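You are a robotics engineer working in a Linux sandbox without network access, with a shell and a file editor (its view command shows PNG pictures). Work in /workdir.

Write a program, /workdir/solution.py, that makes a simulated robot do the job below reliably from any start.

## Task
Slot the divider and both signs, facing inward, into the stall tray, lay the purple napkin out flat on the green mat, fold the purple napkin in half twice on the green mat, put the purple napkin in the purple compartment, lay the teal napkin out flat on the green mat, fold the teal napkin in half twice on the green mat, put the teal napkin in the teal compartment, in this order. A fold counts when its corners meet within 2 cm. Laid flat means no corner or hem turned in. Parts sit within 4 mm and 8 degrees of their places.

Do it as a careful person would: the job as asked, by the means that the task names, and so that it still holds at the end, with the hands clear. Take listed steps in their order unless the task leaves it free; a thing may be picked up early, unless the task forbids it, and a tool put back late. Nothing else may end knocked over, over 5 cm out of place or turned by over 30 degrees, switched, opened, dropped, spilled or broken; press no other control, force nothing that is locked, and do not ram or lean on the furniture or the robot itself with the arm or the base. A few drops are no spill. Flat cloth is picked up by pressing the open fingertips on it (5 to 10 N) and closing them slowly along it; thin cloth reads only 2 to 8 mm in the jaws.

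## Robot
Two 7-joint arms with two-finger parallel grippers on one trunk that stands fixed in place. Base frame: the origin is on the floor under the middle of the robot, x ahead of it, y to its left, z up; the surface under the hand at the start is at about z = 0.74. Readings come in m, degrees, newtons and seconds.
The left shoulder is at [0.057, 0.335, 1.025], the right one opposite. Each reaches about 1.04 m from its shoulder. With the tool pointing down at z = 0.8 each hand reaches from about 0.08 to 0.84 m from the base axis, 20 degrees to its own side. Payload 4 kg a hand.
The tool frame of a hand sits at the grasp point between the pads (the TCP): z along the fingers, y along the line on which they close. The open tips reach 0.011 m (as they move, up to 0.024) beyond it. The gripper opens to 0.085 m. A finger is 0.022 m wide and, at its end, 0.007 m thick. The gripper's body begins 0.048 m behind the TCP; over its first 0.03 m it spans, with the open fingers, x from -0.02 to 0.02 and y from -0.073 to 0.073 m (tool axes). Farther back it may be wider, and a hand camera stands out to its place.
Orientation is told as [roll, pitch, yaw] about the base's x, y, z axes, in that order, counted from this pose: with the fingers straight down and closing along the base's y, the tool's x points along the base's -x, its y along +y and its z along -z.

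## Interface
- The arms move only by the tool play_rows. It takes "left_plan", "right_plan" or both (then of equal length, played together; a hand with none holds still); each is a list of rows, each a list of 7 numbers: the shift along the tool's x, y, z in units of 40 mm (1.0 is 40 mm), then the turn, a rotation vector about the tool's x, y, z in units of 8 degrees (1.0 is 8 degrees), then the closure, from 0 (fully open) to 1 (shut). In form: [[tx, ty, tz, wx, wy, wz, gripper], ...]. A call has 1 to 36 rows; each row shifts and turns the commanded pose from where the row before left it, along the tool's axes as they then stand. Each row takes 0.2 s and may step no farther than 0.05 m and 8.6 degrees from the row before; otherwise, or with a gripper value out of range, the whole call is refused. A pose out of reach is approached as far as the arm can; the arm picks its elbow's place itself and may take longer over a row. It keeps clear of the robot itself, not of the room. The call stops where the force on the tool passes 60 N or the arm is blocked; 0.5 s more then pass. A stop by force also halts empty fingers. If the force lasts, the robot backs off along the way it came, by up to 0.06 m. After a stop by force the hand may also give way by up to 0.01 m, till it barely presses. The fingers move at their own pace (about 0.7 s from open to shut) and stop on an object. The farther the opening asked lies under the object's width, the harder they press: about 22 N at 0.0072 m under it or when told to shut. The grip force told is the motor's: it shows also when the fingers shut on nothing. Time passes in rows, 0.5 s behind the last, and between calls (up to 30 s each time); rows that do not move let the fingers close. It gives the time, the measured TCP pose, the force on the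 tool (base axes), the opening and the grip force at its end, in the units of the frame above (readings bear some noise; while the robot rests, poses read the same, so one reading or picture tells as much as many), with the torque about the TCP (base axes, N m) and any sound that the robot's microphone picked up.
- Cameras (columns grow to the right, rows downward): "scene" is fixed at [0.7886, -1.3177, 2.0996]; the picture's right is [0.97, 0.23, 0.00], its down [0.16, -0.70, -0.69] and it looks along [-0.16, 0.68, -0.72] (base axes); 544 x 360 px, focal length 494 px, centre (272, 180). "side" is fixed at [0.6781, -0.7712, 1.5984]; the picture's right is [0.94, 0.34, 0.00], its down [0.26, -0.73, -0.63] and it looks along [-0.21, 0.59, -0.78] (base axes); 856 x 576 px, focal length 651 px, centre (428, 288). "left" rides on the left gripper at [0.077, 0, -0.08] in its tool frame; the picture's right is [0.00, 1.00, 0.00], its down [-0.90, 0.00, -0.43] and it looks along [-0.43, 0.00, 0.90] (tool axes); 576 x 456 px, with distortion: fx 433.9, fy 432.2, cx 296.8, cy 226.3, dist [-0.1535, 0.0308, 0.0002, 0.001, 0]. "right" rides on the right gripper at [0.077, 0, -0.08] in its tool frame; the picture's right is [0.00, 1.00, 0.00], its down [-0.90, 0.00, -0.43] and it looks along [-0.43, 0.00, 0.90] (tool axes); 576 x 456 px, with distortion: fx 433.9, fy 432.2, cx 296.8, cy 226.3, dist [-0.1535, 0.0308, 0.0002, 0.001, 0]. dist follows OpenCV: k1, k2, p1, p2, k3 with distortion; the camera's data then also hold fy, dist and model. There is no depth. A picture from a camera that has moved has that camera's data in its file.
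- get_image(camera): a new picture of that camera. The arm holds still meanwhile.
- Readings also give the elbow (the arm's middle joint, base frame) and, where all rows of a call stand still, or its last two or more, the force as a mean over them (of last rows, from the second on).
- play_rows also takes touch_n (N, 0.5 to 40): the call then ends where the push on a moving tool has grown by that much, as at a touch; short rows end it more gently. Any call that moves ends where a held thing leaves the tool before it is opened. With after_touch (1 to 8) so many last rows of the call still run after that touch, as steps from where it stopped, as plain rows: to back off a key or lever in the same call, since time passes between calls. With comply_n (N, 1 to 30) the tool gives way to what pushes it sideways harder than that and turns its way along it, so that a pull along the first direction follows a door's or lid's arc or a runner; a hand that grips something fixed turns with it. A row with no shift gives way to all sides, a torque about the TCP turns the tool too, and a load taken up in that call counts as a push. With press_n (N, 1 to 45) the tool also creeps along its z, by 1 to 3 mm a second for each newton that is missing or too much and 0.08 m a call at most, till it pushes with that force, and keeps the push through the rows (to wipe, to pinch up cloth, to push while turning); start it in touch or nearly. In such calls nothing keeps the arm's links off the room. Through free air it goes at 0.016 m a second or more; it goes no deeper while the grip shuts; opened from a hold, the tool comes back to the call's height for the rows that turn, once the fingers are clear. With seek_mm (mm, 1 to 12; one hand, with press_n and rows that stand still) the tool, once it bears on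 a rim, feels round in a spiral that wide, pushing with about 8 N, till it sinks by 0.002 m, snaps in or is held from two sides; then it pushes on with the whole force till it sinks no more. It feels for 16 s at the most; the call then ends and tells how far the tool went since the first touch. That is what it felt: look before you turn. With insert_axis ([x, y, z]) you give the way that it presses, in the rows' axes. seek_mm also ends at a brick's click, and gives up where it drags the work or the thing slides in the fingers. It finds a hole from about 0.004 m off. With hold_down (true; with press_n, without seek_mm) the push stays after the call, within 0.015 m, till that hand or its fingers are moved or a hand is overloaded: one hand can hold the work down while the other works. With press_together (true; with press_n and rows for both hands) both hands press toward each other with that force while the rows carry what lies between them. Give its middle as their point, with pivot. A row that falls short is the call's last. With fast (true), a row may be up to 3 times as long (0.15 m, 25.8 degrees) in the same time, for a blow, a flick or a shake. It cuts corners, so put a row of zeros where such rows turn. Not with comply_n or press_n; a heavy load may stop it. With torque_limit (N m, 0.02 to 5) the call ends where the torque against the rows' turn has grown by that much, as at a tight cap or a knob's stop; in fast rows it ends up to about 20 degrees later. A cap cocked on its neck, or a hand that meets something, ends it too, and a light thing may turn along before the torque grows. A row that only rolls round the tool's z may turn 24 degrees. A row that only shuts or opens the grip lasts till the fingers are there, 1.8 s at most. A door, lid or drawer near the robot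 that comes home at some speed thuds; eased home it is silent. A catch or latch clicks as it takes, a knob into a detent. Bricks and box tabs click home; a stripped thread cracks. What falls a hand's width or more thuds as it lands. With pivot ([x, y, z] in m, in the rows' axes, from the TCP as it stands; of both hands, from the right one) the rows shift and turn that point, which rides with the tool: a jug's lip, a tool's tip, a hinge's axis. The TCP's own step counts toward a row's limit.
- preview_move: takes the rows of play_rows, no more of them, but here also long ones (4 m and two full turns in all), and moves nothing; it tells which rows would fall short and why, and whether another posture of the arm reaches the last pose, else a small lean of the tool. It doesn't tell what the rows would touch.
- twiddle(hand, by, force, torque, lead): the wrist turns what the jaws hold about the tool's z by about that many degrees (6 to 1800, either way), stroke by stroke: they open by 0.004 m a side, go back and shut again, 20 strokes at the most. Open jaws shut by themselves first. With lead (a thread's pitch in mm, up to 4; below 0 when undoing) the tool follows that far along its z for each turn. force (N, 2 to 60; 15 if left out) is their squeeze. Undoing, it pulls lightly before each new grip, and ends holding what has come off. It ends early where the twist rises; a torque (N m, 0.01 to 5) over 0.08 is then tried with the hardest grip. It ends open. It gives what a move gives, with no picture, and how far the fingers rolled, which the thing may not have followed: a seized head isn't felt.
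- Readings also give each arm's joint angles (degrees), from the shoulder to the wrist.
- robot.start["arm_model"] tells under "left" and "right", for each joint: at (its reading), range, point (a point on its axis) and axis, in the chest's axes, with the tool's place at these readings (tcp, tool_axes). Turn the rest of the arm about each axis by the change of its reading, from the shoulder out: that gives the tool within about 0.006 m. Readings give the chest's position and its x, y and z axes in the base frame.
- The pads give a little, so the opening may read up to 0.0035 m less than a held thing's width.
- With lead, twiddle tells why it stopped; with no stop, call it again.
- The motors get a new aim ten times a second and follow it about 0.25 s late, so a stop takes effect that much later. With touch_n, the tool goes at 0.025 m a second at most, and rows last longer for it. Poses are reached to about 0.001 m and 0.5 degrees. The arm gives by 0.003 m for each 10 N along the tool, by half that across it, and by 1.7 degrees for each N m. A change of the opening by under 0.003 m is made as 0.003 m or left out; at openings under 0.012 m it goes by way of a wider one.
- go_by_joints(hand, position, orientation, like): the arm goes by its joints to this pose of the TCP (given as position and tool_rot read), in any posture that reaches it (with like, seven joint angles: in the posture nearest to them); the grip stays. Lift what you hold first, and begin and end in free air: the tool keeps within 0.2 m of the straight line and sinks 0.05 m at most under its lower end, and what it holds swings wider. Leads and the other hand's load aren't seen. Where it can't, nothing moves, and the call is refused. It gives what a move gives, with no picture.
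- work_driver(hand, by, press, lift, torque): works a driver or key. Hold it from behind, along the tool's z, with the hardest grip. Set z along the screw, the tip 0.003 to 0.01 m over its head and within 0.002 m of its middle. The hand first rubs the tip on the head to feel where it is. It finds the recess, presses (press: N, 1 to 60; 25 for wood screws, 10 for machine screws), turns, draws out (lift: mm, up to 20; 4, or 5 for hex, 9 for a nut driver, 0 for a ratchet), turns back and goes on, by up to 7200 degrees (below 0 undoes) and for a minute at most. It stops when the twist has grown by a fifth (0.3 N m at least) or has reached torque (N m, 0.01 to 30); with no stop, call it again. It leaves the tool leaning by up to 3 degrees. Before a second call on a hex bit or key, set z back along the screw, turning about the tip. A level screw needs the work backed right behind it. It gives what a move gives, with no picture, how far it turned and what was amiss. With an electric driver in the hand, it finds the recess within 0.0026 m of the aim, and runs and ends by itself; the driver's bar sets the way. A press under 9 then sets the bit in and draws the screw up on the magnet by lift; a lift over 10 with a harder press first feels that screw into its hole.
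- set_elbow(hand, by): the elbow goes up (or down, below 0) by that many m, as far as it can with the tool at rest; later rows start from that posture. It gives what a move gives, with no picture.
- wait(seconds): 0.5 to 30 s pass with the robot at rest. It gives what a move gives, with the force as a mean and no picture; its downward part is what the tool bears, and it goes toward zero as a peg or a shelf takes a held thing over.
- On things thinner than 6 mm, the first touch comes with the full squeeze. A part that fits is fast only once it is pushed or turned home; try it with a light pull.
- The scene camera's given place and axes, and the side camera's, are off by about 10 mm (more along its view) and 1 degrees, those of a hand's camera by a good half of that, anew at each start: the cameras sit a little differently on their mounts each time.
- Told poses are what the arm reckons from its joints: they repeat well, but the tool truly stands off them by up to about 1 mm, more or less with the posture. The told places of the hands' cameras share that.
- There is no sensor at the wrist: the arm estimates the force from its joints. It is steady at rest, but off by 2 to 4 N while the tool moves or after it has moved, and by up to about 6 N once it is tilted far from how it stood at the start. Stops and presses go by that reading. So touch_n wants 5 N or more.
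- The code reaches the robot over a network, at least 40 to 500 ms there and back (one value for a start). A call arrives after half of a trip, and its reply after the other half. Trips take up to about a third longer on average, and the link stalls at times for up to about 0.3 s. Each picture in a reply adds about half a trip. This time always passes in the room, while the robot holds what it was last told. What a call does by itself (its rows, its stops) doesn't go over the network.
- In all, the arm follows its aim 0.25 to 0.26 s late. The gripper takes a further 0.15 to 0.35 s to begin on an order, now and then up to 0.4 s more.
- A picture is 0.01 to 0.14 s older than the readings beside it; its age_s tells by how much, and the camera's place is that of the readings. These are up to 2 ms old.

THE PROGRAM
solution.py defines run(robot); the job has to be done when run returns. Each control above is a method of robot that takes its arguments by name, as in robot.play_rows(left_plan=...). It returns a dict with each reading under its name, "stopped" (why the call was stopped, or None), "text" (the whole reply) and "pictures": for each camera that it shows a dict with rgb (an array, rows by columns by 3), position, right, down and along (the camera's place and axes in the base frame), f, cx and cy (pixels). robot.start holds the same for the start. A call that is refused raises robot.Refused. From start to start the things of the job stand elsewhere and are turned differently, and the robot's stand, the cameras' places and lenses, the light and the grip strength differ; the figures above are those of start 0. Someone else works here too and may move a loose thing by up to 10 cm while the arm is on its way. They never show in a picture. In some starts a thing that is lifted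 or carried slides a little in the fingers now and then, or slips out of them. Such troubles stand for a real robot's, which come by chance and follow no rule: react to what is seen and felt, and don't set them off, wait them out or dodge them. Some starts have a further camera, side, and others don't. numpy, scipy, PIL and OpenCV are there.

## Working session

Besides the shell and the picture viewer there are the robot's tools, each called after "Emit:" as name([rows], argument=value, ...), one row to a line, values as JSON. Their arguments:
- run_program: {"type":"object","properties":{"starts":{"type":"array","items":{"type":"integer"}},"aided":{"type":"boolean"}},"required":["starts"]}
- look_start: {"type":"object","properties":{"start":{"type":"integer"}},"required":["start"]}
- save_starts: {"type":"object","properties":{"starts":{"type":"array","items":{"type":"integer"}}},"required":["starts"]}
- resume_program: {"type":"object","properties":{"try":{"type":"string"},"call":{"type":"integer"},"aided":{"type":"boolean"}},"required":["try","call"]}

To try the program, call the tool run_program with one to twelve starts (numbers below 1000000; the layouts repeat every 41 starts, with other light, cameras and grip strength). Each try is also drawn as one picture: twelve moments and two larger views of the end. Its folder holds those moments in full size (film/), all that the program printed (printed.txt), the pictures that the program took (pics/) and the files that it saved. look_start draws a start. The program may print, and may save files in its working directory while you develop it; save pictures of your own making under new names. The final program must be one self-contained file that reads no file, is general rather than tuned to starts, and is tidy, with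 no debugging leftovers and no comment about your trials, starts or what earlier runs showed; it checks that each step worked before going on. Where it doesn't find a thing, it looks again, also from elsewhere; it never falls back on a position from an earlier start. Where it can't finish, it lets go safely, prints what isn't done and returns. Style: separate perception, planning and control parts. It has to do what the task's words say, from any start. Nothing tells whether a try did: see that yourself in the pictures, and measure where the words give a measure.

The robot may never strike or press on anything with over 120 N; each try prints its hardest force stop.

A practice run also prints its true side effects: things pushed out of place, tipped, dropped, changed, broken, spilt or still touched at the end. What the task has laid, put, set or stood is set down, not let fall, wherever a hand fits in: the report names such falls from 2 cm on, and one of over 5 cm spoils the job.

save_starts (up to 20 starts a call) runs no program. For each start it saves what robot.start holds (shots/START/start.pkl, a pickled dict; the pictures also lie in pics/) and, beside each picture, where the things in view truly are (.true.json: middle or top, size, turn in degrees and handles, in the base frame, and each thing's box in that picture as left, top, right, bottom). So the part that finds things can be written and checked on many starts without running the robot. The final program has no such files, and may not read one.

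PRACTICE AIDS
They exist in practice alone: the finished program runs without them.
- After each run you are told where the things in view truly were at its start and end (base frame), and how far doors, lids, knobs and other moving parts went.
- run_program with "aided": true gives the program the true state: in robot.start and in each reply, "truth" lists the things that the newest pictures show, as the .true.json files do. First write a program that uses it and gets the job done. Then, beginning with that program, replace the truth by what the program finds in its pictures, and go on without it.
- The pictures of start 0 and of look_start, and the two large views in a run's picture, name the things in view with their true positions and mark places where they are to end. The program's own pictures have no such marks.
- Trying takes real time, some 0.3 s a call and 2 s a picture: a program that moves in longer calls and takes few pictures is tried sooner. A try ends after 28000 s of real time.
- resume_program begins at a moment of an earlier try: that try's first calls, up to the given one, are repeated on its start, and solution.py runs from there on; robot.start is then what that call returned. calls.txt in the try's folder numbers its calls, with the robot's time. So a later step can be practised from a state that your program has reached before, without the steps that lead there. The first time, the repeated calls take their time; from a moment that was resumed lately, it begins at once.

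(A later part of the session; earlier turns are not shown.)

```bash
cd /workdir && cat src/e_job.py src/z_dev.py
```

```text
# ======================================================================================
# The job
# ======================================================================================

WORK_AREA = Place(0.5, 0.05)
WORK_SPAN = (1.0, 1.7)
CARRY_HEIGHT = 0.83


class Bench:
    """The robot at the table, with what it last saw of the things on it."""

    def __init__(self, robot):
        self.arms, self.cameras = Arms(robot), Cameras(robot)
        self.mat, self.tray, self.block = WORK_AREA, None, None
        self.divided = False

    def set_up(self):
        self.mat = find_mat(self.cameras.picture("scene"), WORK_AREA, WORK_SPAN) or WORK_AREA
        for hand in sorted(HANDS, key=lambda h: -SIDE[h] * self.arms.pose(h).point[1]):
            self.arms.reset_posture(hand, rest_pose(hand, self.mat))
        for hand in HANDS:
            self._calibrate(hand)

    def _calibrate(self, hand):
        for _ in range(2):
            self.mat, _ = self.locate("mat", hand, self.mat, find_mat, lambda _, rough: rough, 270.0, 0.48)
            middle, pictures = self.mat.at(0.0, 0.04 * SIDE[hand], 1.0), []
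            poses = [Pose(middle, yaw, UPRIGHT, FULL_OPENING) for yaw in (270.0, 180.0, 90.0)]
            for pose in poses + [Pose(self.mat.at(0.0, -0.06, 0.86), 90.0, UPRIGHT, FULL_OPENING)]:
                self.arms.go(hand, pose, pose)
                pictures.append(self.cameras.picture(hand))
            found = calibrate(pictures[:-1], pictures[-1], self.mat, self.arms.width(hand))
            if found:
                self.cameras.mounts[hand], self.mat = found
                self.cameras.casts[hand] = colour_cast(pictures[1], self.mat)
                return
        raise Trouble(f"the {hand} camera's pictures of the mat do not agree")

    def rest(self, *hands):
        for hand in hands:
            pose = rest_pose(hand, self.mat).opened(0.0 if self.arms.holds(hand) else FULL_OPENING)
            if np.linalg.norm(self.arms.pose(hand).point - pose.point) > 0.05:
                self.arms.travel({hand: pose})

    def look(self, hand, target, yaw, distance):
        """A picture from above the target, with the other hand out of the way; None if out of reach."""
        pose = view_pose(hand, target, distance, yaw, 0.0 if self.arms.holds(hand) else FULL_OPENING)
        if pose is None:
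            return None
        self.rest(*(other for other in HANDS if other != hand))
        self.arms.travel({hand: pose})
        return self.cameras.picture(hand)

    def locate(self, name, hand, guess, find, fit, yaw, distance, aside=0.0):
        """A thing's exact place and a picture of it. Follows it if it has been moved, and searches if it is lost."""
        for lead in self._leads(guess, find):
            for attempt in range(3):
                picture = self.look(hand, lead.at(aside), lead.yaw + yaw, distance + 0.02 * attempt)
                rough = picture and find(picture, lead, (0.7, 0.7))
                if not rough:
                    break
                place = rough.distance(lead) < 0.03 and fit(picture, rough)
                if place:
                    return place, picture
                lead = rough
        raise Trouble(f"the {name} is not to be found")

    def _leads(self, guess, find):
        """Rough places: the last known one, then what the fixed cameras show, then what the hands see from high up."""
        if guess:
            yield guess
        for name in self.cameras.fixed:
            yield from filter(None, [find(self.cameras.picture(name), WORK_AREA, WORK_SPAN)])
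        for spot in search_spots(guess or self.mat):
            hand = "left" if spot.y > 0.1 else "right"
            picture = self.look(hand, spot.at(), 270.0, 0.5)
            yield from filter(None, [picture and find(picture, spot, (0.9, 0.9))])

    def locate_tray(self, hand):
        self.tray, picture = self.locate("tray", hand, self.tray, find_tray, partial(fit_tray, divided=self.divided),
                                         PART_YAW[hand], 0.34, aside=0.08)
        return picture

    def locate_block(self, hand):
        self.block, _ = self.locate("block of parts", hand, self.block, find_block, fit_block, PART_YAW[hand], 0.33)


class Fitter:
    """Takes the divider and the signs from the block to their seats in the tray."""

    def __init__(self, bench):
        self.bench, self.arms, self.cameras = bench, bench.arms, bench.cameras

    def fit(self, part):
        bench = self.bench
        if bench.block is None:
            bench.locate_tray("right")
            bench.locate_block("right")
        grip = self._take(part)
        for _ in range(4):
            if (self._slot_divider if part is DIVIDER else self._slot_sign)(grip):
                break
            self.arms.shift([grip.hand], 0.04 * Z, step=0.01)
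            self._check_held(grip)
            bench.locate_tray(grip.hand)
        else:
            raise Trouble(f"the {part.name} does not go into its slot")
        self._release(grip)
        bench.divided = True
        self._check_seat(grip)

    def _take(self, part):
        bench, arms = self.bench, self.arms
        for _ in range(4):
            hand = choose_grip(part, bench.block, bench.tray).hand
            bench.locate_tray(hand)
            bench.locate_block(hand)
            grip = choose_grip(part, bench.block, bench.tray)
            if grip.hand != hand:
                continue
            pose = grip.pose(bench.block, part.stand, opening=PART_OPENING)
            arms.travel({hand: pose.moved(0.05 * Z)})
            picture = self.cameras.picture(hand)
            if not still_there(picture, block_marks(picture, bench.block), bench.block):
                continue
            arms.go(hand, pose.moved(0.028 * Z))
            if not arms.go(hand, pose, step=0.005, touch_n=10):
                arms.go(hand, pose)
                arms.stay([hand], opening=0.0)
                arms.stay([hand], 2)
                if arms.holds(hand) and arms.width(hand) < part.size[0] + 0.003:
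                    arms.shift([hand], 0.02 * Z, step=0.007)
                    self.cameras.loads[hand] = grip.in_tool(part.corners)
                    return grip
                arms.stay([hand], opening=PART_OPENING)
            arms.shift([hand], 0.05 * Z, step=0.015)
        raise Trouble(f"the {part.name} cannot be gripped")

    def _hover(self, grip, foot, tilt=0.0):
        """Bring the part's foot to this point over the tray; tells whether the tray is still there."""
        tray = self.bench.tray
        pose = grip.pose(tray, foot, tilt)
        self.arms.travel({grip.hand: pose}, height=grip.pose(tray, (0.0, 0.0, CARRY_HEIGHT)).point[2])
        self.arms.go(grip.hand, pose)
        self._check_held(grip)
        picture = self.cameras.picture(grip.hand)
        return still_there(picture, felt_marks(picture, tray, self.bench.divided), tray)

    def _check_held(self, grip):
        if not self.arms.holds(grip.hand):
            raise Dropped(f"the {grip.part.name} has slipped out of the fingers")

    def _lower(self, grip, foot, tilt=0.0, force=8):
        """Go down by feel; gives how far short of that foot point the part has stopped."""
        pose = grip.pose(self.bench.tray, foot, tilt)
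        self._check_held(grip)
        self.arms.go(grip.hand, pose, step=0.004, touch_n=force)
        self._check_held(grip)
        return self.arms.pose(grip.hand).point[2] - pose.point[2]

    def _slot_divider(self, grip):
        """Tilted, one lower corner goes into its channel first; the other follows once it is clear of its wall."""
        x, tilt, tray = DIVIDER.seat[0], 3.5, self.bench.tray
        if not self._hover(grip, (x, -0.002, TRAY_RIM + 0.025), tilt):
            return False
        short = self._lower(grip, (x, -0.002, TRAY_RIM - 0.002), tilt)
        if short > 0.002:
            grip = replace(grip, slid=short + 0.003)
        self.arms.go(grip.hand, *(grip.pose(tray, (x, y, TRAY_RIM - 0.002), tilt) for y in (-0.002, 0.002)), step=0.004)
        if self._lower(grip, (x, 0.002, TRAY_RIM - 0.011), tilt, force=10) > 0.003:
            return False
        self.arms.go(grip.hand, grip.pose(tray, (x, 0.001, TRAY_RIM - 0.012)), step=0.004)
        return self._lower(grip, (x, 0.0005, TRAY_FLOOR - 0.005), force=12) < 0.012

    def _slot_sign(self, grip):
        x, y, z = grip.part.seat
        if not self._hover(grip, (x, y, TRAY_RIM + 0.02)):
            return False
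        if self._lower(grip, (x, y, z - 0.004)) < 0.014:
            return True
        before = self.arms.pose(grip.hand)
        self.arms.stay([grip.hand], 2, press_n=10, seek_mm=4, insert_axis=(before.axes.T @ -Z).tolist())
        self._check_held(grip)
        return before.point[2] - self.arms.pose(grip.hand).point[2] > 0.007

    def _release(self, grip):
        self.arms.stay([grip.hand], 1, opening=0.02)
        self.arms.stay([grip.hand], 1)
        self.arms.shift([grip.hand], 0.06 * Z, step=0.02)
        del self.cameras.loads[grip.hand]

    def _check_seat(self, grip):
        bench, part = self.bench, grip.part
        for _ in range(2):
            picture = bench.locate_tray(grip.hand)
            offset = divider_rise(picture, bench.tray) if part is DIVIDER else sign_offset(picture, bench.tray, part.seat)
            if offset is not None and np.abs(offset).max() < 0.006:
                return
        raise Trouble(f"the {part.name} is not seen in its seat")


class Folder:
    """Lays one napkin out, folds it twice and puts it away."""

    def __init__(self, bench, colour):
        self.bench, self.arms, self.cameras, self.colour = bench, bench.arms, bench.cameras, colour
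        self.napkin = self.packet = None

    # ---- Laying out

    def lay_out(self):
        for _ in range(6):
            self._look_at_napkin()
            drag = next_drag(self.napkin, fold_place(self.bench.mat))
            if drag is None:
                return
            self.arms.travel({"left": drag.start.moved(0.04 * Z)})
            if self._undisturbed("left"):
                self.arms.press_on_table({"left": drag.start}, 8.5)
                self.arms.drag("left", drag.end, 8.5)
                self.arms.shift(["left"], 0.06 * Z)
                shift = drag.end.tips - drag.start.tips
                self.napkin = Place(self.napkin.x + shift[0], self.napkin.y + shift[1], self.bench.mat.yaw)
        raise Trouble(f"the {self.colour} napkin does not come to lie on the mat")

    def _find(self, picture, around, span):
        return find_napkin(picture, self.colour, self.bench.tray, around, span)

    def _look_at_napkin(self):
        self.napkin, picture = self.bench.locate(f"{self.colour} napkin", "left", self.napkin, self._find,
                                                 partial(fit_napkin, colour=self.colour), 270.0, 0.42)
        if hem_stray(picture, self.colour, self.napkin) > 0.012:
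            raise Trouble(f"the {self.colour} napkin does not lie flat")

    def _undisturbed(self, hand):
        return still_there(self.cameras.picture(hand), hem_marks(self.colour), self.napkin)

    # ---- Folding

    def fold_once(self):
        pinches = self._pinch_middle_line()
        goal = fold_place(self.bench.mat)
        start, way = goal.at(-0.17), self.napkin.axes[:, 0]
        self._lay_down({hand: fold_path(pinch, SIDE[hand] * PINCH_SPREAD * self.napkin.axes[:, 1], start, way, pinch.yaw, 22)
                        for hand, pinch in pinches.items()})
        self._look_at_packet(goal)
        self._check_packet((NAPKIN / 2, NAPKIN))

    def _pinch_middle_line(self):
        arms = self.arms
        for _ in range(3):
            spots = {hand: self.napkin.at(0.0, SIDE[hand] * PINCH_SPREAD) for hand in HANDS}
            yaws = {hand: self.napkin.yaw + 180 + 90 * SIDE[hand] for hand in HANDS}
            for hand in HANDS:
                arms.travel({hand: Pose(spots[hand] + [0, 0.03 * SIDE[hand], 0.19], yaws[hand], UPRIGHT, FULL_OPENING)})
                spots[hand] = midline_point(self.cameras.picture(hand), self.colour, self.napkin, SIDE[hand] * PINCH_SPREAD)
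            pinches = {hand: Pose.tips_at(spots[hand], yaws[hand], opening=FIRST_PINCH[0]) for hand in HANDS}
            arms.move({hand: [pose.moved(0.04 * Z)] for hand, pose in pinches.items()})
            if all(self._undisturbed(hand) for hand in HANDS):
                break
            self.lay_out()
        else:
            raise Trouble(f"the {self.colour} napkin does not stay in place")
        for opening in FIRST_PINCH:
            pinches = {hand: Pose.tips_at(spots[hand], yaws[hand], opening=opening) for hand in HANDS}
            arms.press_on_table(pinches, 12)
            arms.pinch(HANDS, 12, pace=FULL_OPENING)
            if all(arms.holds(hand) for hand in HANDS):
                return pinches
            arms.stay(HANDS, opening=CLOTH_RELEASE)
            arms.shift(HANDS, 0.035 * Z, step=0.02)
        raise Trouble(f"the {self.colour} napkin cannot be pinched up")

    def fold_twice(self):
        place, mat = self.packet.place, self.bench.mat
        x = self.packet.span_x(0.0)[0] + 0.055
        y = np.mean(self.packet.span_y(x - 0.025)) + SECOND_BIAS
        pinch = Pose.tips_at(place.at(x, y), place.yaw + 180, opening=SECOND_PINCH)
        self._pinch(pinch, pace=0.012)
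        self._lay_down({"right": fold_path(pinch, np.zeros(3), mat.at(0.03, 0.17), -mat.axes[:, 1], mat.yaw + 180, 30)})
        self._look_at_packet(mat.shifted(0.04, -0.01))
        self._check_packet((NAPKIN / 2, NAPKIN / 2))

    def _pinch(self, pose, pace):
        self.arms.travel({"right": pose.moved(0.04 * Z)})
        self.arms.press_on_table({"right": pose}, 10)
        self.arms.pinch(["right"], 10, pace)
        if not self.arms.holds("right"):
            raise Trouble(f"the folded {self.colour} napkin cannot be pinched up")

    def _lay_down(self, paths):
        """Play each hand's stages together, checking the hold until the fingers open."""
        for stage, step in enumerate((0.015, 0.02, 0.012, 0.007, 0.03)[:len(paths["right"])]):
            self.arms.move({hand: path[stage] for hand, path in paths.items()}, step=step)
            if stage < 2 and not all(self.arms.holds(hand) for hand in paths):
                raise Dropped(f"the {self.colour} napkin has slipped out of the fingers")

    def _look_at_packet(self, around):
        for _ in range(3):
            picture = self.bench.look("right", around.at(), 180.0, 0.31)
            self.packet = packet_on_mat(picture, self.colour, self.bench.tray, around)
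            if self.packet.whole:
                return
            around = Place(*self.packet.middle[:2], around.yaw)
        raise Trouble(f"the folded {self.colour} napkin cannot be made out")

    def _check_packet(self, size):
        spans = np.array([np.ptp(self.packet.span_x(0.0)), np.ptp(self.packet.span_y(-0.03))])
        if np.any(spans > np.array(size) + 0.015) or np.any(spans < np.array(size) - 0.04):
            raise Trouble(f"the {self.colour} napkin's corners do not meet")

    # ---- Putting away

    def put_away(self):
        bench = self.bench
        bench.locate_tray("right")
        self._look_at_packet(self.packet.place)
        place = self.packet.place
        x = self.packet.span_x(0.03)[0] + 0.062
        pinch = Pose.tips_at(place.at(x, self.packet.span_y(x)[0] + STOW_INSET), place.yaw + 180, opening=0.04)
        self._pinch(pinch, pace=0.006)
        self._lay_down({"right": stow_path(pinch, bench.tray, self.colour)})
        picture = bench.look("right", bench.tray.at(COMPARTMENT_X[self.colour]), 180.0, 0.3)
        if packet_in_tray(picture, self.colour, bench.tray).area < 0.008:
            raise Trouble(f"the {self.colour} napkin is not seen in its compartment")


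FIRST_PINCH = (0.030, 0.056, 0.085)
SECOND_PINCH = 0.057
SECOND_BIAS = 0.001
STOW_INSET = 0.008


def let_go(bench):
    """Set down whatever is held by feel, open the fingers and take the hands clear."""
    arms = bench.arms
    for hand in HANDS:
        if arms.holds(hand):
            arms.shift([hand], (TABLE + 0.03 - arms.pose(hand).point[2]) * Z, step=0.005, touch_n=6)
            arms.stay([hand], opening=PART_OPENING)
    bench.rest(*HANDS)


def run(robot):
    bench = Bench(robot)
    fitter = Fitter(bench)
    steps = [("find the things on the table", bench.set_up)]
    steps += [(f"slot the {part.name} into the tray", partial(fitter.fit, part)) for part in (DIVIDER, *SIGNS)]
    for colour in COMPARTMENT_X:
        folder = Folder(bench, colour)
        steps += [(f"lay the {colour} napkin out on the mat", folder.lay_out),
                  (f"fold the {colour} napkin in half", folder.fold_once),
                  (f"fold the {colour} napkin in half again", folder.fold_twice),
                  (f"put the {colour} napkin in its compartment", folder.put_away)]
    try:
        while steps:
            steps[0][1]()
            steps.pop(0)
    except (Trouble, robot.Refused) as trouble:
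        print(f"Stopped: {trouble}. Not done: {'; '.join(name for name, _ in steps)}.")
    try:
        let_go(bench)
    except (Trouble, robot.Refused) as trouble:
        print(f"The hands are not clear: {trouble}.")

# ---------------- development hook ----------------
import os, pickle, traceback, inspect, time
np.set_printoptions(suppress=True, precision=1, linewidth=200)
class D: r=None; last={}; truth=[]; n=0; start=0; pic=None; tag=''; seen={}
def log(*a):
    with open('log.txt','a') as f: f.write('[%3.0f] '%D.last.get('clock',0)+' '.join(str(x) for x in a)+'\n')
class Proxy:
    def __init__(s,r): s.r=r; s.start=r.start; s.Refused=r.Refused; D.last=r.start; s.note(r.start)
    def note(s,o):
        if 'clock' in o: D.last=o
        if o.get('truth'):
            for t in o['truth']: D.seen[t['name']]=[]
            for t in o['truth']: D.seen[t['name']].append(t)
    def __getattr__(s,k):
        def f(**kw):
            o=getattr(s.r,k)(**kw); s.note(o); D.n+=1
            if k=='get_image':
                c=kw['camera']; who=[fr.function for fr in inspect.stack(0)[2:7]]; who=[w for w in who if w not in('w','f','g','locate','look','<genexpr>')][0].strip('_')
                D.pic='%03d_%s_%s'%(D.n,c[0:2],who); d=dict(o['pictures'][c])
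                pickle.dump((d,o.get('truth'),{x:D.last[x] for x in D.last if x not in('pictures','truth','text','arm_model')},D.bench.cameras.mounts.get(c),D.bench.cameras.casts.get(c),D.tag),open(D.pic+'.pkl','wb')); cv2.imwrite(D.pic+'.png',d['rgb'][...,::-1])
            elif o['stopped'] and 'changed by' not in o['stopped']: log('   stop',D.n,o['stopped'][:70])
            if 'out of reach' in o['text']: log('   REACH',D.n,[fr.function for fr in inspect.stack(0)[3:5]],o['text'][max(0,o['text'].find('out of reach')-60):][:200].replace('\n',' '))
            return o
        return f
def true(name,near=None):
    t=D.seen.get(name)
    if t: return t[0] if near is None else min(t,key=lambda t:np.linalg.norm(np.array(t['centre'][:2])-near[:2]))
def true_place(name):
    if name=='block':
        sg=[t for t in D.seen.get('stall sign',[]) if abs(t['foot_top_z'][0]-0.746)<0.002 and t['tilt']<5]
        if not sg: return None
        t=max(sg,key=lambda t:t['centre'][1]); return Place(*t['centre'][:2],t['yaw']+90).shifted(0.022,-0.048)
    t=true(name)
    if not t: return None
    if 'napkin' in name:
        k=np.array(t['own_corners'])[:,:2]; d=k[3]-k[0]+k[2]-k[1]; return Place(*k.mean(0),np.degrees(np.arctan2(d[1],d[0])))
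    return Place(*t.get('centre',t.get('top'))[:2],(t['yaw']+180)%180-90)
def perr(p,t): return None if p is None else 'n/a' if t is None else np.array([(p.x-t.x)*1000,(p.y-t.y)*1000,p.yaw-t.yaw])
def wrap(name,after,cls=None):
    g=getattr(cls,name) if cls else globals()[name]
    def w(*a,**k):
        r=g(*a,**k); o=after(r,*a,**k); return r if o is None else o[0]
    setattr(cls,name,w) if cls else globals().__setitem__(name,w)
def watch(fn,name,tol,quiet):
    def after(r,*a,**k):
        n=name or (k.get('colour') or [x for x in a if isinstance(x,str)][0])+' napkin'; t=true_place(n); e=perr(r,t)
        bad=r is None or (t is not None and np.hypot(*e[:2])>tol)
        if bad or not quiet: log('  ',fn,D.pic[:6],e,'BAD' if bad else '')
        if bad and HELP and t is not None and not quiet: return (t,)
    wrap(fn,after)
def corners(c):
    t=true(c+' napkin')
    if not t: return ''
    k=np.array(t['own_corners']); Dm=np.linalg.norm(k[:,None]-k[None],axis=2)*1000; d=np.sort(Dm[np.triu_indices(4,1)])
    return ' '.join('(%d,%d,%d)'%(*((p[:2]-k[:,:2].mean(0))*1000),p[2]*1000-740) for p in k)+' top %d open %.2f'%(t['top_z']*1000-740,t['lies_open'])+' GAP %d'%(d[-1] if d[-1]<200 else d[1])
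def hooks():
    watch('find_mat','green mat',60,1); watch('find_tray','stall tray',50,1); watch('find_block','block',50,1); watch('find_napkin',None,50,1)
    watch('fit_tray','stall tray',3,0); watch('fit_block','block',3,0); watch('fit_napkin',None,6,0)
    wrap('calibrate',lambda r,*a:log('cal',r and (r[0][:3]*1000,np.degrees(r[0][3:]),perr(r[1],true_place('green mat')))))
    for fn in('sign_offset','divider_rise','hem_stray'):
        wrap(fn,lambda r,*a,fn=fn:(log('  ',fn,D.pic[:6],None if r is None else np.round(r*1000,1)),((np.zeros(2) if fn!='hem_stray' else 0,) if HELP else None))[1])
    for fn in('still_there',):
        wrap(fn,lambda r,*a,fn=fn:None if r else log('  ',fn,D.pic[:6],'NO'))
    wrap('midline_point',lambda r,p,c,n,y:log('   mid',true_place(c+' napkin') and np.round(true_place(c+' napkin').to_own(r)[0]*1000,1)))
    wrap('_lower',lambda r,s,g,foot,*a,**k:log('   lower to %.0f short %.1f'%(foot[2]*1000,r*1000),D.last[g.hand+'_wrist_force']),Fitter)
    def held(r,s,g,foot,*a):
        t=true('plywood divider' if g.part is DIVIDER else 'stall sign',s.arms.pose(g.hand).point); T=true_place('stall tray')
        if t and T: log('   over',g.hand,g.lean,(T.to_own(np.array(t['centre']))-foot-Z*g.part.size[2]/2)*1000,'tilt',t['tilt'])
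    wrap('_hover',held,Fitter)
    def seat(r,s,part):
        T=true_place('stall tray'); t=true('plywood divider' if part is DIVIDER else 'stall sign',s.bench.tray.at(*part.seat))
        if t and T: log('SEAT',part.name,(T.to_own(np.array(t['centre']))-part.seat-Z*part.size[2]/2)*1000,t['yaw'],t['tilt'])
    wrap('fit',seat,Fitter)
    wrap('pinch',lambda r,s,h,*a,**k:log('   pinch',[s.width(x) for x in h]),Arms)
    for fn in('lay_out','fold_once','fold_twice','put_away'):
        def make(fn):
            g=getattr(Folder,fn)
            def w(s):
                D.tag=s.colour+' '+fn
                try: g(s)
                finally: log(fn.upper(),s.colour,corners(s.colour),*(('span',np.array([np.ptp(s.packet.span_x(0.0)),np.ptp(s.packet.span_y(-0.03))])*1000,'yaw %.1f'%s.packet.place.yaw) if s.packet and 'fold' in fn else ()))
            setattr(Folder,fn,w)
        make(fn)
    wrap('packet_in_tray',lambda r,*a:log('   in tray area',round(r.area,4)))
    wrap('__init__',lambda r,s,robot:setattr(D,'bench',s),Bench)
_run=run
def run(robot):
    hooks(); t=time.time(); D.start=int(os.getcwd().split('start')[-1].split('_')[0])
    try: variant(robot); _run(Proxy(robot))
    except Exception: log(traceback.format_exc()[-900:])
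    log('END real %.0f'%(time.time()-t))
```

```bash
cd /workdir && cat src/b_see.py
```

```text
# ======================================================================================
# Perception
# ======================================================================================

# Weights on log(R, G, B) that tell a surface from what lies around it.
GREENER = np.array([-1.0, 1.0, 0.0])
BLUER = np.array([-1.0, 0.0, 1.0])
MORE_PURPLE = np.array([0.0, -1.0, 1.0])
LESS_GREEN = np.array([1.0, -2.0, 1.0])
BRIGHTER = np.ones(3) / 3
DARK_LEVEL = 15.0


class Picture:
    """One picture with the camera's projection, corrected by the camera's true seat on its mount."""

    def __init__(self, data, mount=np.zeros(6), cast=np.zeros(3)):
        self.rgb = np.asarray(data["rgb"], np.float32)
        self.log = (np.log(self.rgb + DARK_LEVEL) - cast).astype(np.float32)
        self.told_place = np.array(data["position"], float)
        self.told_axes = np.array([data["right"], data["down"], data["along"]], float).T
        self.focal = np.array([data["f"], data.get("fy", data["f"])], float)
        self.centre = np.array([data["cx"], data["cy"]], float)
        self.distortion = np.array(data.get("dist", np.zeros(5)), float)
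        self.clear = np.ones(self.rgb.shape[:2], np.uint8)
        self.set_mount(mount)

    def set_mount(self, mount):
        self.place = self.told_place + self.told_axes @ mount[:3]
        self.axes = self.told_axes @ Rotation.from_rotvec(mount[3:]).as_matrix()

    def hide_fingers(self):
        """Leave out the dark shapes that reach in from the lower border of a hand's picture."""
        value = cv2.GaussianBlur(self.rgb, (0, 0), 1.5).max(axis=2)
        half = len(value) // 2
        dark = (value < 0.42 * np.median(value[:half])).astype(np.uint8)
        dark[:half] = 0
        dark = cv2.morphologyEx(dark, cv2.MORPH_OPEN, np.ones((7, 7), np.uint8))
        _, labels = cv2.connectedComponents(dark)
        fingers = np.isin(labels, labels[-1][labels[-1] > 0]).astype(np.uint8)
        self.clear = 1 - cv2.dilate(fingers, np.ones((45, 71), np.uint8))

    def hide(self, points):
        """Leave out what a body with these corners covers."""
        hull = cv2.convexHull(self.project(points).astype(np.int32))
        cv2.fillConvexPoly(self.clear, hull, 0)
        cv2.polylines(self.clear, [hull], True, 0, 30)

    def from_tool(self, points):
        """Base-frame places of points that are given in the tool frame of this camera's hand."""
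        sin, cos = np.sin(np.radians(CAMERA_TILT)), np.cos(np.radians(CAMERA_TILT))
        camera_axes = np.array([[0, 1, 0], [-cos, 0, -sin], [-sin, 0, cos]]).T
        return (points - CAMERA_PLACE) @ camera_axes @ self.told_axes.T + self.told_place

    def project(self, points):
        seen = (points - self.place) @ self.axes
        depth = np.maximum(seen[..., 2], 1e-3)
        x, y = seen[..., 0] / depth, seen[..., 1] / depth
        r2 = np.minimum(x * x + y * y, 1.5)
        k1, k2, p1, p2, k3 = self.distortion
        gain = 1 + r2 * (k1 + r2 * (k2 + r2 * k3))
        bent = np.stack([x * gain + 2 * p1 * x * y + p2 * (r2 + 2 * x * x),
                         y * gain + p1 * (r2 + 2 * y * y) + 2 * p2 * x * y], axis=-1)
        return bent * self.focal + self.centre

    def read(self, pixels, with_fingers=False):
        """Log colours at a grid of pixels, and where they are to be trusted."""
        u, v = pixels[..., 0].astype(np.float32), pixels[..., 1].astype(np.float32)
        clear = np.ones_like(self.clear) if with_fingers else self.clear
        seen = cv2.remap(clear[:-1, :-1], u - 0.5, v - 0.5, cv2.INTER_NEAREST) > 0
        return cv2.remap(self.log, u, v, cv2.INTER_LINEAR, borderMode=cv2.BORDER_REPLICATE), seen


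class TopView:
    """A picture redrawn as a map of a level plane: rows run along the place's x, columns along its y."""

    def __init__(self, picture, place, size, cell, z=TABLE):
        self.place, self.cell = place, cell
        self.xs, self.ys = (np.arange(-round(s / 2 / cell), round(s / 2 / cell) + 1) * cell for s in size)
        x, y = np.meshgrid(self.xs, self.ys, indexing="ij")
        self.points = place.to_base(np.stack([x, y, np.full_like(x, z)], axis=-1))
        self.log, self.seen = picture.read(picture.project(self.points))

    def tints(self):
        """Green over red, blue over green, and brightness."""
        log = cv2.GaussianBlur(self.log, (0, 0), 1.0)
        return log @ GREENER, log @ MORE_PURPLE, log @ BRIGHTER

    def best_match(self, patches, yaws, rim=0.02):
        """Best place and its score (up to 1) for rectangles, each given as (mask, x offset, size)."""
        reach = max(abs(offset) + np.hypot(*size) / 2 for _, offset, size in patches) + 2 * rim
        steps = np.arange(-int(reach / self.cell), int(reach / self.cell) + 1) * self.cell
        grid = np.stack(np.meshgrid(steps, steps, indexing="ij"), axis=-1)
        best = (-np.inf, None)
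        for yaw in yaws:
            own = grid @ turn_about_z(yaw)[:2, :2]
            score = 0
            for mask, offset, size in patches:
                beyond = np.max(np.abs(own - [offset, 0]) - np.array(size) / 2, axis=-1)
                inside = np.clip(0.5 - beyond / self.cell, 0, 1)
                around = (beyond < rim) * (1 - inside)
                kernel = (inside / inside.sum() - 0.5 * around / around.sum()).astype(np.float32)
                field = np.where(self.seen, mask, 0.4).astype(np.float32)
                score = score + cv2.filter2D(field, -1, kernel, borderType=cv2.BORDER_CONSTANT) / len(patches)
            i, j = np.unravel_index(np.argmax(score), score.shape)
            if score[i, j] > best[0]:
                best = (float(score[i, j]), Place(*self.points[i, j, :2], self.place.yaw + yaw))
        return best[1], best[0]


@dataclass
class Marks:
    """Points on the edges or drawn lines of a thing, in its own frame."""
    points: np.ndarray
    along: np.ndarray
    outward: np.ndarray
    weights: np.ndarray

    @staticmethod
    def line(start, end, outward, weights, spacing=0.008):
        start, end = np.array(start, float), np.array(end, float)
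        length = np.linalg.norm(end - start)
        points = np.linspace(start, end, int(length / spacing) + 2)
        return Marks(points, *(np.tile(v, (len(points), 1)) for v in ((end - start) / length, outward, weights)))

    @staticmethod
    def outline(size, z, weights, x=0.0, margin=0.008, spacing=0.008):
        sides = []
        for outward, along, depth, length in ((X, Y, *size), (-X, Y, *size), (Y, X, *size[::-1]), (-Y, X, *size[::-1])):
            middle, half = np.array([x, 0, z]) + outward * depth / 2, along * (length / 2 - margin)
            sides.append(Marks.line(middle - half, middle + half, outward, weights, spacing))
        return Marks.join(sides)

    @staticmethod
    def join(parts):
        return Marks(*(np.concatenate([getattr(p, name) for p in parts])
                       for name in ("points", "along", "outward", "weights")))

    def only(self, keep):
        return Marks(self.points[keep], self.along[keep], self.outward[keep], self.weights[keep])


@dataclass
class Sighting:
    """Where marks were found in a picture, and the direction across them there."""
    picture: Picture
    marks: Marks
    pixels: np.ndarray
    across: np.ndarray
    scale: np.ndarray

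    def misfit(self, to_base):
        """Pixels by which the marks, so placed, lie outside of where they were found."""
        return np.sum((self.picture.project(to_base(self.marks.points)) - self.pixels) * self.across, axis=1)


def sight(picture, marks, to_base, reach, least=0.2, drawn=False, smear=3, with_fingers=False):
    """Search across each mark for the strongest colour step, or for a bright drawn line."""
    pixels = picture.project(to_base(marks.points))
    along = picture.project(to_base(marks.points + 0.001 * marks.along)) - pixels
    along /= np.linalg.norm(along, axis=1, keepdims=True) + 1e-9
    across = along[:, ::-1] * [1, -1]
    scale = np.sum((picture.project(to_base(marks.points + 0.001 * marks.outward)) - pixels) * across, axis=1) / 0.001
    across, scale = across * np.sign(scale)[:, None], np.abs(scale)
    height, width = picture.clear.shape
    keep = np.all((pixels > -40) & (pixels < [width + 40, height + 40]), axis=1) & (scale > 100)
    marks, pixels, along, across, scale = marks.only(keep), pixels[keep], along[keep], across[keep], scale[keep]
    if not keep.any():
        return Sighting(picture, marks, pixels, across, scale)

    flank = 8
    steps = np.arange(-int(2 * reach * scale.max()) - flank - 2, int(2 * reach * scale.max()) + flank + 3) * 0.5
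    line = pixels[:, None] + steps[None, :, None] * across[:, None]
    profile, seen = 0, True
    for shift in range(-smear, smear + 1):
        log, clear = picture.read(line + shift * along[:, None], with_fingers)
        profile, seen = profile + np.einsum("ijk,ik->ij", log, marks.weights) / (2 * smear + 1), seen & clear
    seen = cv2.erode(seen.astype(np.uint8), np.ones((1, 2 * flank + 1), np.uint8), borderValue=0) > 0
    seen &= np.abs(steps) <= reach * scale[:, None] + 0.5
    response = -gaussian_filter1d(profile, 2.0, axis=1, order=2 if drawn else 1, mode="nearest")
    peak = np.clip(np.argmax(np.where(seen, response, -np.inf), axis=1), flank, len(steps) - flank - 1)
    rows = np.arange(len(peak))
    before, top, after = (response[rows, peak + k] for k in (-1, 0, 1))
    inner, outer = profile[rows, peak - flank + 2], profile[rows, peak + flank - 2]
    contrast = profile[rows, peak] - np.maximum(inner, outer) if drawn else inner - outer
    found = seen[rows, peak] & (top >= before) & (top >= after) & (contrast > least)
    offset = steps[peak] + 0.25 * (before - after) / np.minimum(before - 2 * top + after, -1e-9)
    return Sighting(picture, marks.only(found), (pixels + offset[:, None] * across)[found], across[found], scale[found])


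def still_there(picture, marks, place):
    """Whether a thing's edges show where they were seen before."""
    _, in_view = picture.read(picture.project(place.to_base(marks.points))[None])
    return len(sight(picture, marks, place.to_base, 0.004).scale) >= 0.4 * in_view.sum()


def fit_place(picture, marks_at, guess, reaches, least=0.2):
    """Refine a place from edges. Gives it with the number of marks that bear it out both in x and in y."""
    place = guess
    for reach in reaches:
        marks = marks_at(place)
        found = sight(picture, marks, place.to_base, reach, least)
        start = np.array([place.x, place.y, place.yaw])

        def misfit(v):
            return np.r_[found.misfit(Place(*v).to_base), (v - start) * [30, 30, 0.05]]

        fit = least_squares(misfit, start, loss="cauchy", f_scale=max(0.7, 250 * reach), x_scale=[0.001, 0.001, 0.5])
        place = Place(*fit.x)
    agree = np.abs(found.marks.outward[np.abs(fit.fun[:-3]) < 0.001 * found.scale]).sum(axis=0)
    return place, int(min(agree[:2]))


# ---- The mat, and the hand cameras' calibration on it --------------------------------

MAT_TINT = (0.34, -0.16)
MAT_EDGES = Marks.outline(MAT_SIZE, TABLE, BLUER)
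MAT_LINES = Marks.join(
    [Marks.line([i * MAT_GRID, -0.175, TABLE], [i * MAT_GRID, 0.175, TABLE], X, BRIGHTER, 0.051) for i in range(-3, 4)]
    + [Marks.line([-0.125, j * MAT_GRID, TABLE], [0.125, j * MAT_GRID, TABLE], Y, BRIGHTER, 0.051) for j in range(-4, 5)])


def mat_mask(view):
    green, blue, _ = view.tints()
    return (green > 0.14) & (green < 0.55) & (blue < -0.02) & (blue < 0.1 - 0.4 * green)


def find_mat(picture, around, span):
    view = TopView(picture, around, span, 0.005)
    mat, score = view.best_match([(mat_mask(view), 0.0, MAT_SIZE)], np.arange(-20, 21, 2))
    return mat if score > 0.4 else None


def colour_cast(picture, mat):
    """What has to come off this camera's log colours for the mat to show its usual tint."""
    view = TopView(picture, mat, (0.24, 0.24), 0.004)
    green, blue, _ = (np.median(tint[view.seen]) for tint in view.tints())
    return np.array([MAT_TINT[0] - green, 0.0, blue - MAT_TINT[1]])


def finger_marks(opening):
    """The outline of both open fingertips, in the tool frame."""
    tip, edge, lines = 0.0105, 0.0096, []
    for side in (-1, 1):
        pad = side * opening / 2
        lines += [Marks.line([edge, pad + side * 0.0025, tip], [edge, pad + side * 0.0045, tip], Z, -BRIGHTER, 0.0002),
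                  Marks.line([-0.006, pad, tip], [0.006, pad, tip], -side * Y, -BRIGHTER, 0.002),
                  Marks.line([-edge, pad, tip - 0.02], [-edge, pad, tip - 0.005], -side * Y, -BRIGHTER, 0.002)]
    return Marks.join(lines)


DEBUG = {}


def calibrate(turned, close, mat, opening):
    """A hand camera's seat on its mount, and the mat's place.

    `turned` are pictures of the mat between which only the wrist has turned; `close` shows
    the open fingers in front of the mat.
    """
    def mat_to_base(v):
        lean = Rotation.from_rotvec([v[9], v[10], 0]).as_matrix()
        return lambda points: Place(*v[6:9]).to_base((points - TABLE * Z) @ lean.T + TABLE * Z)

    prior = np.r_[np.zeros(6), mat.x, mat.y, mat.yaw, np.zeros(2)]
    doubt = np.array([0.01] * 3 + [0.02] * 3 + [1, 1, 100] + [0.001, 0.001])
    values = prior
    for reach in (0.045, 0.02, 0.008, 0.004, 0.003, 0.002):
        on_mat = [sight(p, MAT_EDGES, mat_to_base(values), reach, 0.35) for p in turned]
        on_tool = []
        if reach < 0.005:
            on_mat += [sight(p, MAT_LINES, mat_to_base(values), reach, 0.025, drawn=True, smear=20) for p in turned]
        if reach < 0.01:
            on_tool = [sight(close, finger_marks(opening), close.from_tool, 0.004, 0.2, with_fingers=True)]

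        def misfit(v):
            for picture in turned + [close]:
                picture.set_mount(v[:6])
            return np.concatenate([s.misfit(mat_to_base(v)) for s in on_mat]
                                  + [s.misfit(close.from_tool) for s in on_tool] + [(v - prior) / doubt])

        values = least_squares(misfit, values, loss="cauchy", f_scale=max(0.6, 150 * reach),
                               x_scale=np.minimum(doubt, [0.01] * 8 + [1] * 3)).x
    agree = np.abs(misfit(values)) < 1.0
    DEBUG.update(on_tool=on_tool, on_mat=on_mat, values=values, errors=np.abs(misfit(values)))
    if agree.sum() < max(250, 0.7 * len(agree)):
        return None
    return values[:6], Place(*values[6:9])


# ---- The tray and the block ----------------------------------------------------------

FELT_WEIGHTS = {"purple": MORE_PURPLE, "teal": BLUER}


def find_tray(picture, around, span):
    view = TopView(picture, around, span, 0.005, TRAY_FLOOR)
    green, blue, _ = view.tints()
    masks = {"purple": (blue > 0.12) & (green < 0), "teal": (green > 0.4) & (green + blue > 0.36)}
    tray, score = view.best_match([(masks[c], FELT_X[c], FELT_SIZE) for c in masks], np.arange(-30, 31, 3), rim=0.012)
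    return tray if score > 0.4 else None


def felt_marks(picture, tray, divided):
    """The felts' outlines as this camera sees them: where a wall hides an edge, that wall's upper edge."""
    eye, parts = tray.to_own(picture.place), []
    near, far, side = TRAY_INSIDE
    for colour, x in FELT_X.items():
        marks = Marks.outline(FELT_SIZE, TRAY_FLOOR, FELT_WEIGHTS[colour], x, margin=0.012, spacing=0.005)
        walls = [(-X, -near, TRAY_RIM), (X, far, TRAY_RIM), (Y, side, TRAY_RIM), (-Y, side, TRAY_RIM)]
        if divided:
            inward = X * np.sign(DIVIDER.seat[0] - x)
            walls.append((inward, inward @ DIVIDER.seat - DIVIDER.size[0] / 2, DIVIDER.seat[2] + DIVIDER.size[2]))
        keep = np.ones(len(marks.points), bool)
        for outward, distance, top in walls:
            crossing = marks.points + (eye - marks.points) * ((top - marks.points[:, 2:]) / (eye[2] - marks.points[:, 2:]))
            hidden = crossing @ outward - distance
            behind = (hidden > 0) & (marks.outward @ outward > 0.5)
            marks.points[behind] = (crossing - hidden[:, None] * outward)[behind]
            keep &= (hidden < -0.003) | (marks.outward @ outward > 0.5)
        parts.append(marks.only(keep))
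    return Marks.join(parts)


def fit_tray(picture, guess, divided):
    tray, support = fit_place(picture, partial(felt_marks, picture, divided=divided), guess, (0.009, 0.004, 0.002), 0.35)
    return tray if support >= 12 else None


def find_block(picture, around, span):
    view = TopView(picture, around, span, 0.003, BLOCK_TOP)
    green, blue, _ = view.tints()
    brown = (green < -0.08) & (blue < -0.02) & (blue - green > -0.03)
    block, score = view.best_match([(brown, 0.0, BLOCK_SIZE)], np.arange(-45, 46, 3), rim=0.015)
    return block if score > 0.5 else None


def block_marks(picture, block):
    """The block's outline against the table: its foot on the sides that face the camera, else its top."""
    marks = Marks.outline(BLOCK_SIZE, BLOCK_TOP, LESS_GREEN * 2.5, margin=0.004, spacing=0.003)
    facing = np.sum((block.to_own(picture.place) - marks.points) * marks.outward, axis=1) > 0
    marks.points[facing, 2] = TABLE
    return marks


def fit_block(picture, guess):
    block, support = fit_place(picture, partial(block_marks, picture), guess, (0.007, 0.004, 0.002))
    return block if support >= 15 else None


# ---- The divider and the signs -------------------------------------------------------

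FLOWER_HEIGHT = 0.045


def sign_offset(picture, place, foot):
    """How far along and above this foot point a sign stands, by the flower on its -x face; None if none shows."""
    y, z = np.meshgrid(np.arange(-0.03, 0.03, 0.0005), np.arange(-0.025, 0.035, 0.0005))
    face = np.stack([np.full_like(y, -0.001), y, z + FLOWER_HEIGHT], axis=-1) + foot
    log, seen = picture.read(picture.project(place.to_base(face)))
    flower = seen & (cv2.GaussianBlur(log @ MORE_PURPLE, (0, 0), 1.5) > 0.2)
    if not 400 < flower.sum() < 2000:
        return None
    return np.array([y[flower].mean(), z[flower].mean()])


def divider_rise(picture, tray):
    """How high the divider's ends stand over their places, by how much purple felt it hides from the teal side."""
    x, top, rises = DIVIDER.seat[0] - DIVIDER.size[0] / 2, DIVIDER.seat[2] + DIVIDER.size[2], []
    for side in (-1, 1):
        marks = Marks.line([x, side * 0.02, top], [x, side * 0.065, top], Z, -MORE_PURPLE, 0.003)
        edge = sight(picture, marks, tray.to_base, 0.05, 0.3)
        if len(edge.scale) < 5:
            return None
        rises.append(-np.median(edge.misfit(tray.to_base) / edge.scale))
    return np.array(rises)


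# ---- The napkins ---------------------------------------------------------------------

CLOTH_WEIGHTS = {"purple": MORE_PURPLE + 0.3 * BRIGHTER, "teal": BLUER + 0.5 * BRIGHTER}


def cloth_mask(view, colour, tray):
    """Where this napkin lies outside the tray, its print included."""
    green, blue, _ = view.tints()
    if colour == "purple":
        mask = (blue > 0.08) & (green < 0.05)
    else:
        mask = (green > 0.12) & (blue + 0.3 * green > MAT_TINT[1] + 0.3 * MAT_TINT[0] + 0.075)
    in_tray = np.all(np.abs(tray.to_own(view.points)[..., :2]) < np.array(TRAY_SIZE) / 2 + 0.01, axis=-1)
    return mask & ~in_tray & view.seen


def find_napkin(picture, colour, tray, around, span):
    view = TopView(picture, around, span, 0.004)
    napkin, score = view.best_match([(cloth_mask(view, colour, tray), 0.0, (NAPKIN, NAPKIN))], np.arange(-44, 45, 2), 0.015)
    return napkin if score > 0.5 else None


def hem_marks(colour):
    return Marks.outline((NAPKIN, NAPKIN), TABLE, CLOTH_WEIGHTS[colour], spacing=0.005)


def fit_napkin(picture, guess, colour):
    napkin, support = fit_place(picture, lambda _: hem_marks(colour), guess, (0.008, 0.005, 0.004), 0.2)
    return napkin if support >= 15 else None


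def hem_stray(picture, colour, napkin):
    """How far a napkin's hems stray from a flat square."""
    hems = sight(picture, hem_marks(colour), napkin.to_base, 0.03, 0.2)
    return float(np.percentile(np.abs(hems.misfit(napkin.to_base) / hems.scale), 90))


def midline_point(picture, colour, napkin, y):
    """The point halfway between the two hems, at this y of a flat napkin."""
    middle = 0.0
    for side in (-1, 1):
        marks = Marks.line([side * NAPKIN / 2, y - 0.03, TABLE], [side * NAPKIN / 2, y + 0.015, TABLE], side * X,
                           CLOTH_WEIGHTS[colour], 0.003)
        hem = sight(picture, marks, napkin.to_base, 0.007, 0.2)
        if len(hem.scale) >= 5:
            middle -= side * np.median(hem.misfit(napkin.to_base) / hem.scale) / 2
    return napkin.at(middle, y)


class Packet:
    """The outline of a folded napkin, measured in the frame of `place`."""

    def __init__(self, view, mask):
        mask = cv2.morphologyEx(mask.astype(np.uint8), cv2.MORPH_OPEN, np.ones((5, 5), np.uint8))
        outlines, _ = cv2.findContours(mask, cv2.RETR_EXTERNAL, cv2.CHAIN_APPROX_NONE)
        if not outlines:
            raise Trouble("the napkin is not to be seen")
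        self.mask = cv2.drawContours(np.zeros_like(mask), [max(outlines, key=cv2.contourArea)], 0, 1, -1) > 0
        self.view, self.place = view, view.place
        self.area = self.mask.sum() * view.cell ** 2
        self.whole = bool(view.seen[cv2.dilate(self.mask.astype(np.uint8), np.ones((5, 5), np.uint8)) > 0].all())
        self.middle = view.points[self.mask].mean(axis=0)

    def span_x(self, y, half=0.012):
        """Near and far end of the cloth along the line at this y."""
        return self._span(self.mask.T, self.view.ys, self.view.xs, y, half)

    def span_y(self, x, half=0.012):
        return self._span(self.mask, self.view.xs, self.view.ys, x, half)

    def _span(self, mask, lines, steps, at, half):
        rows = mask[(np.abs(lines - at) <= half) & mask.any(axis=1)]
        if not len(rows):
            raise Trouble("the napkin is not where its outline should be")
        return (float(np.median(steps[rows.argmax(axis=1)])) - self.view.cell / 2,
                float(np.median(steps[::-1][rows[:, ::-1].argmax(axis=1)])) + self.view.cell / 2)


def packet_on_mat(picture, colour, tray, around):
    """A folded napkin, in a frame at its middle whose y runs along its long hems."""
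    def outline(place):
        view = TopView(picture, place, (0.36, 0.44), 0.001, TABLE + 0.001)
        return Packet(view, cloth_mask(view, colour, tray))

    packet = outline(around)
    packet = outline(Place(*packet.middle[:2], around.yaw))
    base = 0.32 * np.ptp(packet.span_y(0.0))
    slope = (packet.span_x(-base)[0] - packet.span_x(base)[0]) / (2 * base)
    return outline(Place(*packet.middle[:2], around.yaw + np.degrees(np.arctan(slope))))


def packet_in_tray(picture, colour, tray):
    view = TopView(picture, tray.shifted(COMPARTMENT_X[colour]), (0.18, 0.176), 0.001, TRAY_FLOOR + 0.003)
    green, blue, _ = view.tints()
    if colour == "purple":
        mask = (blue > 0.08) & (blue < 0.4)
    else:
        mask = (green > 0.12) & (green < 0.62) & (blue > -0.12)
    return Packet(view, mask & view.seen)
```

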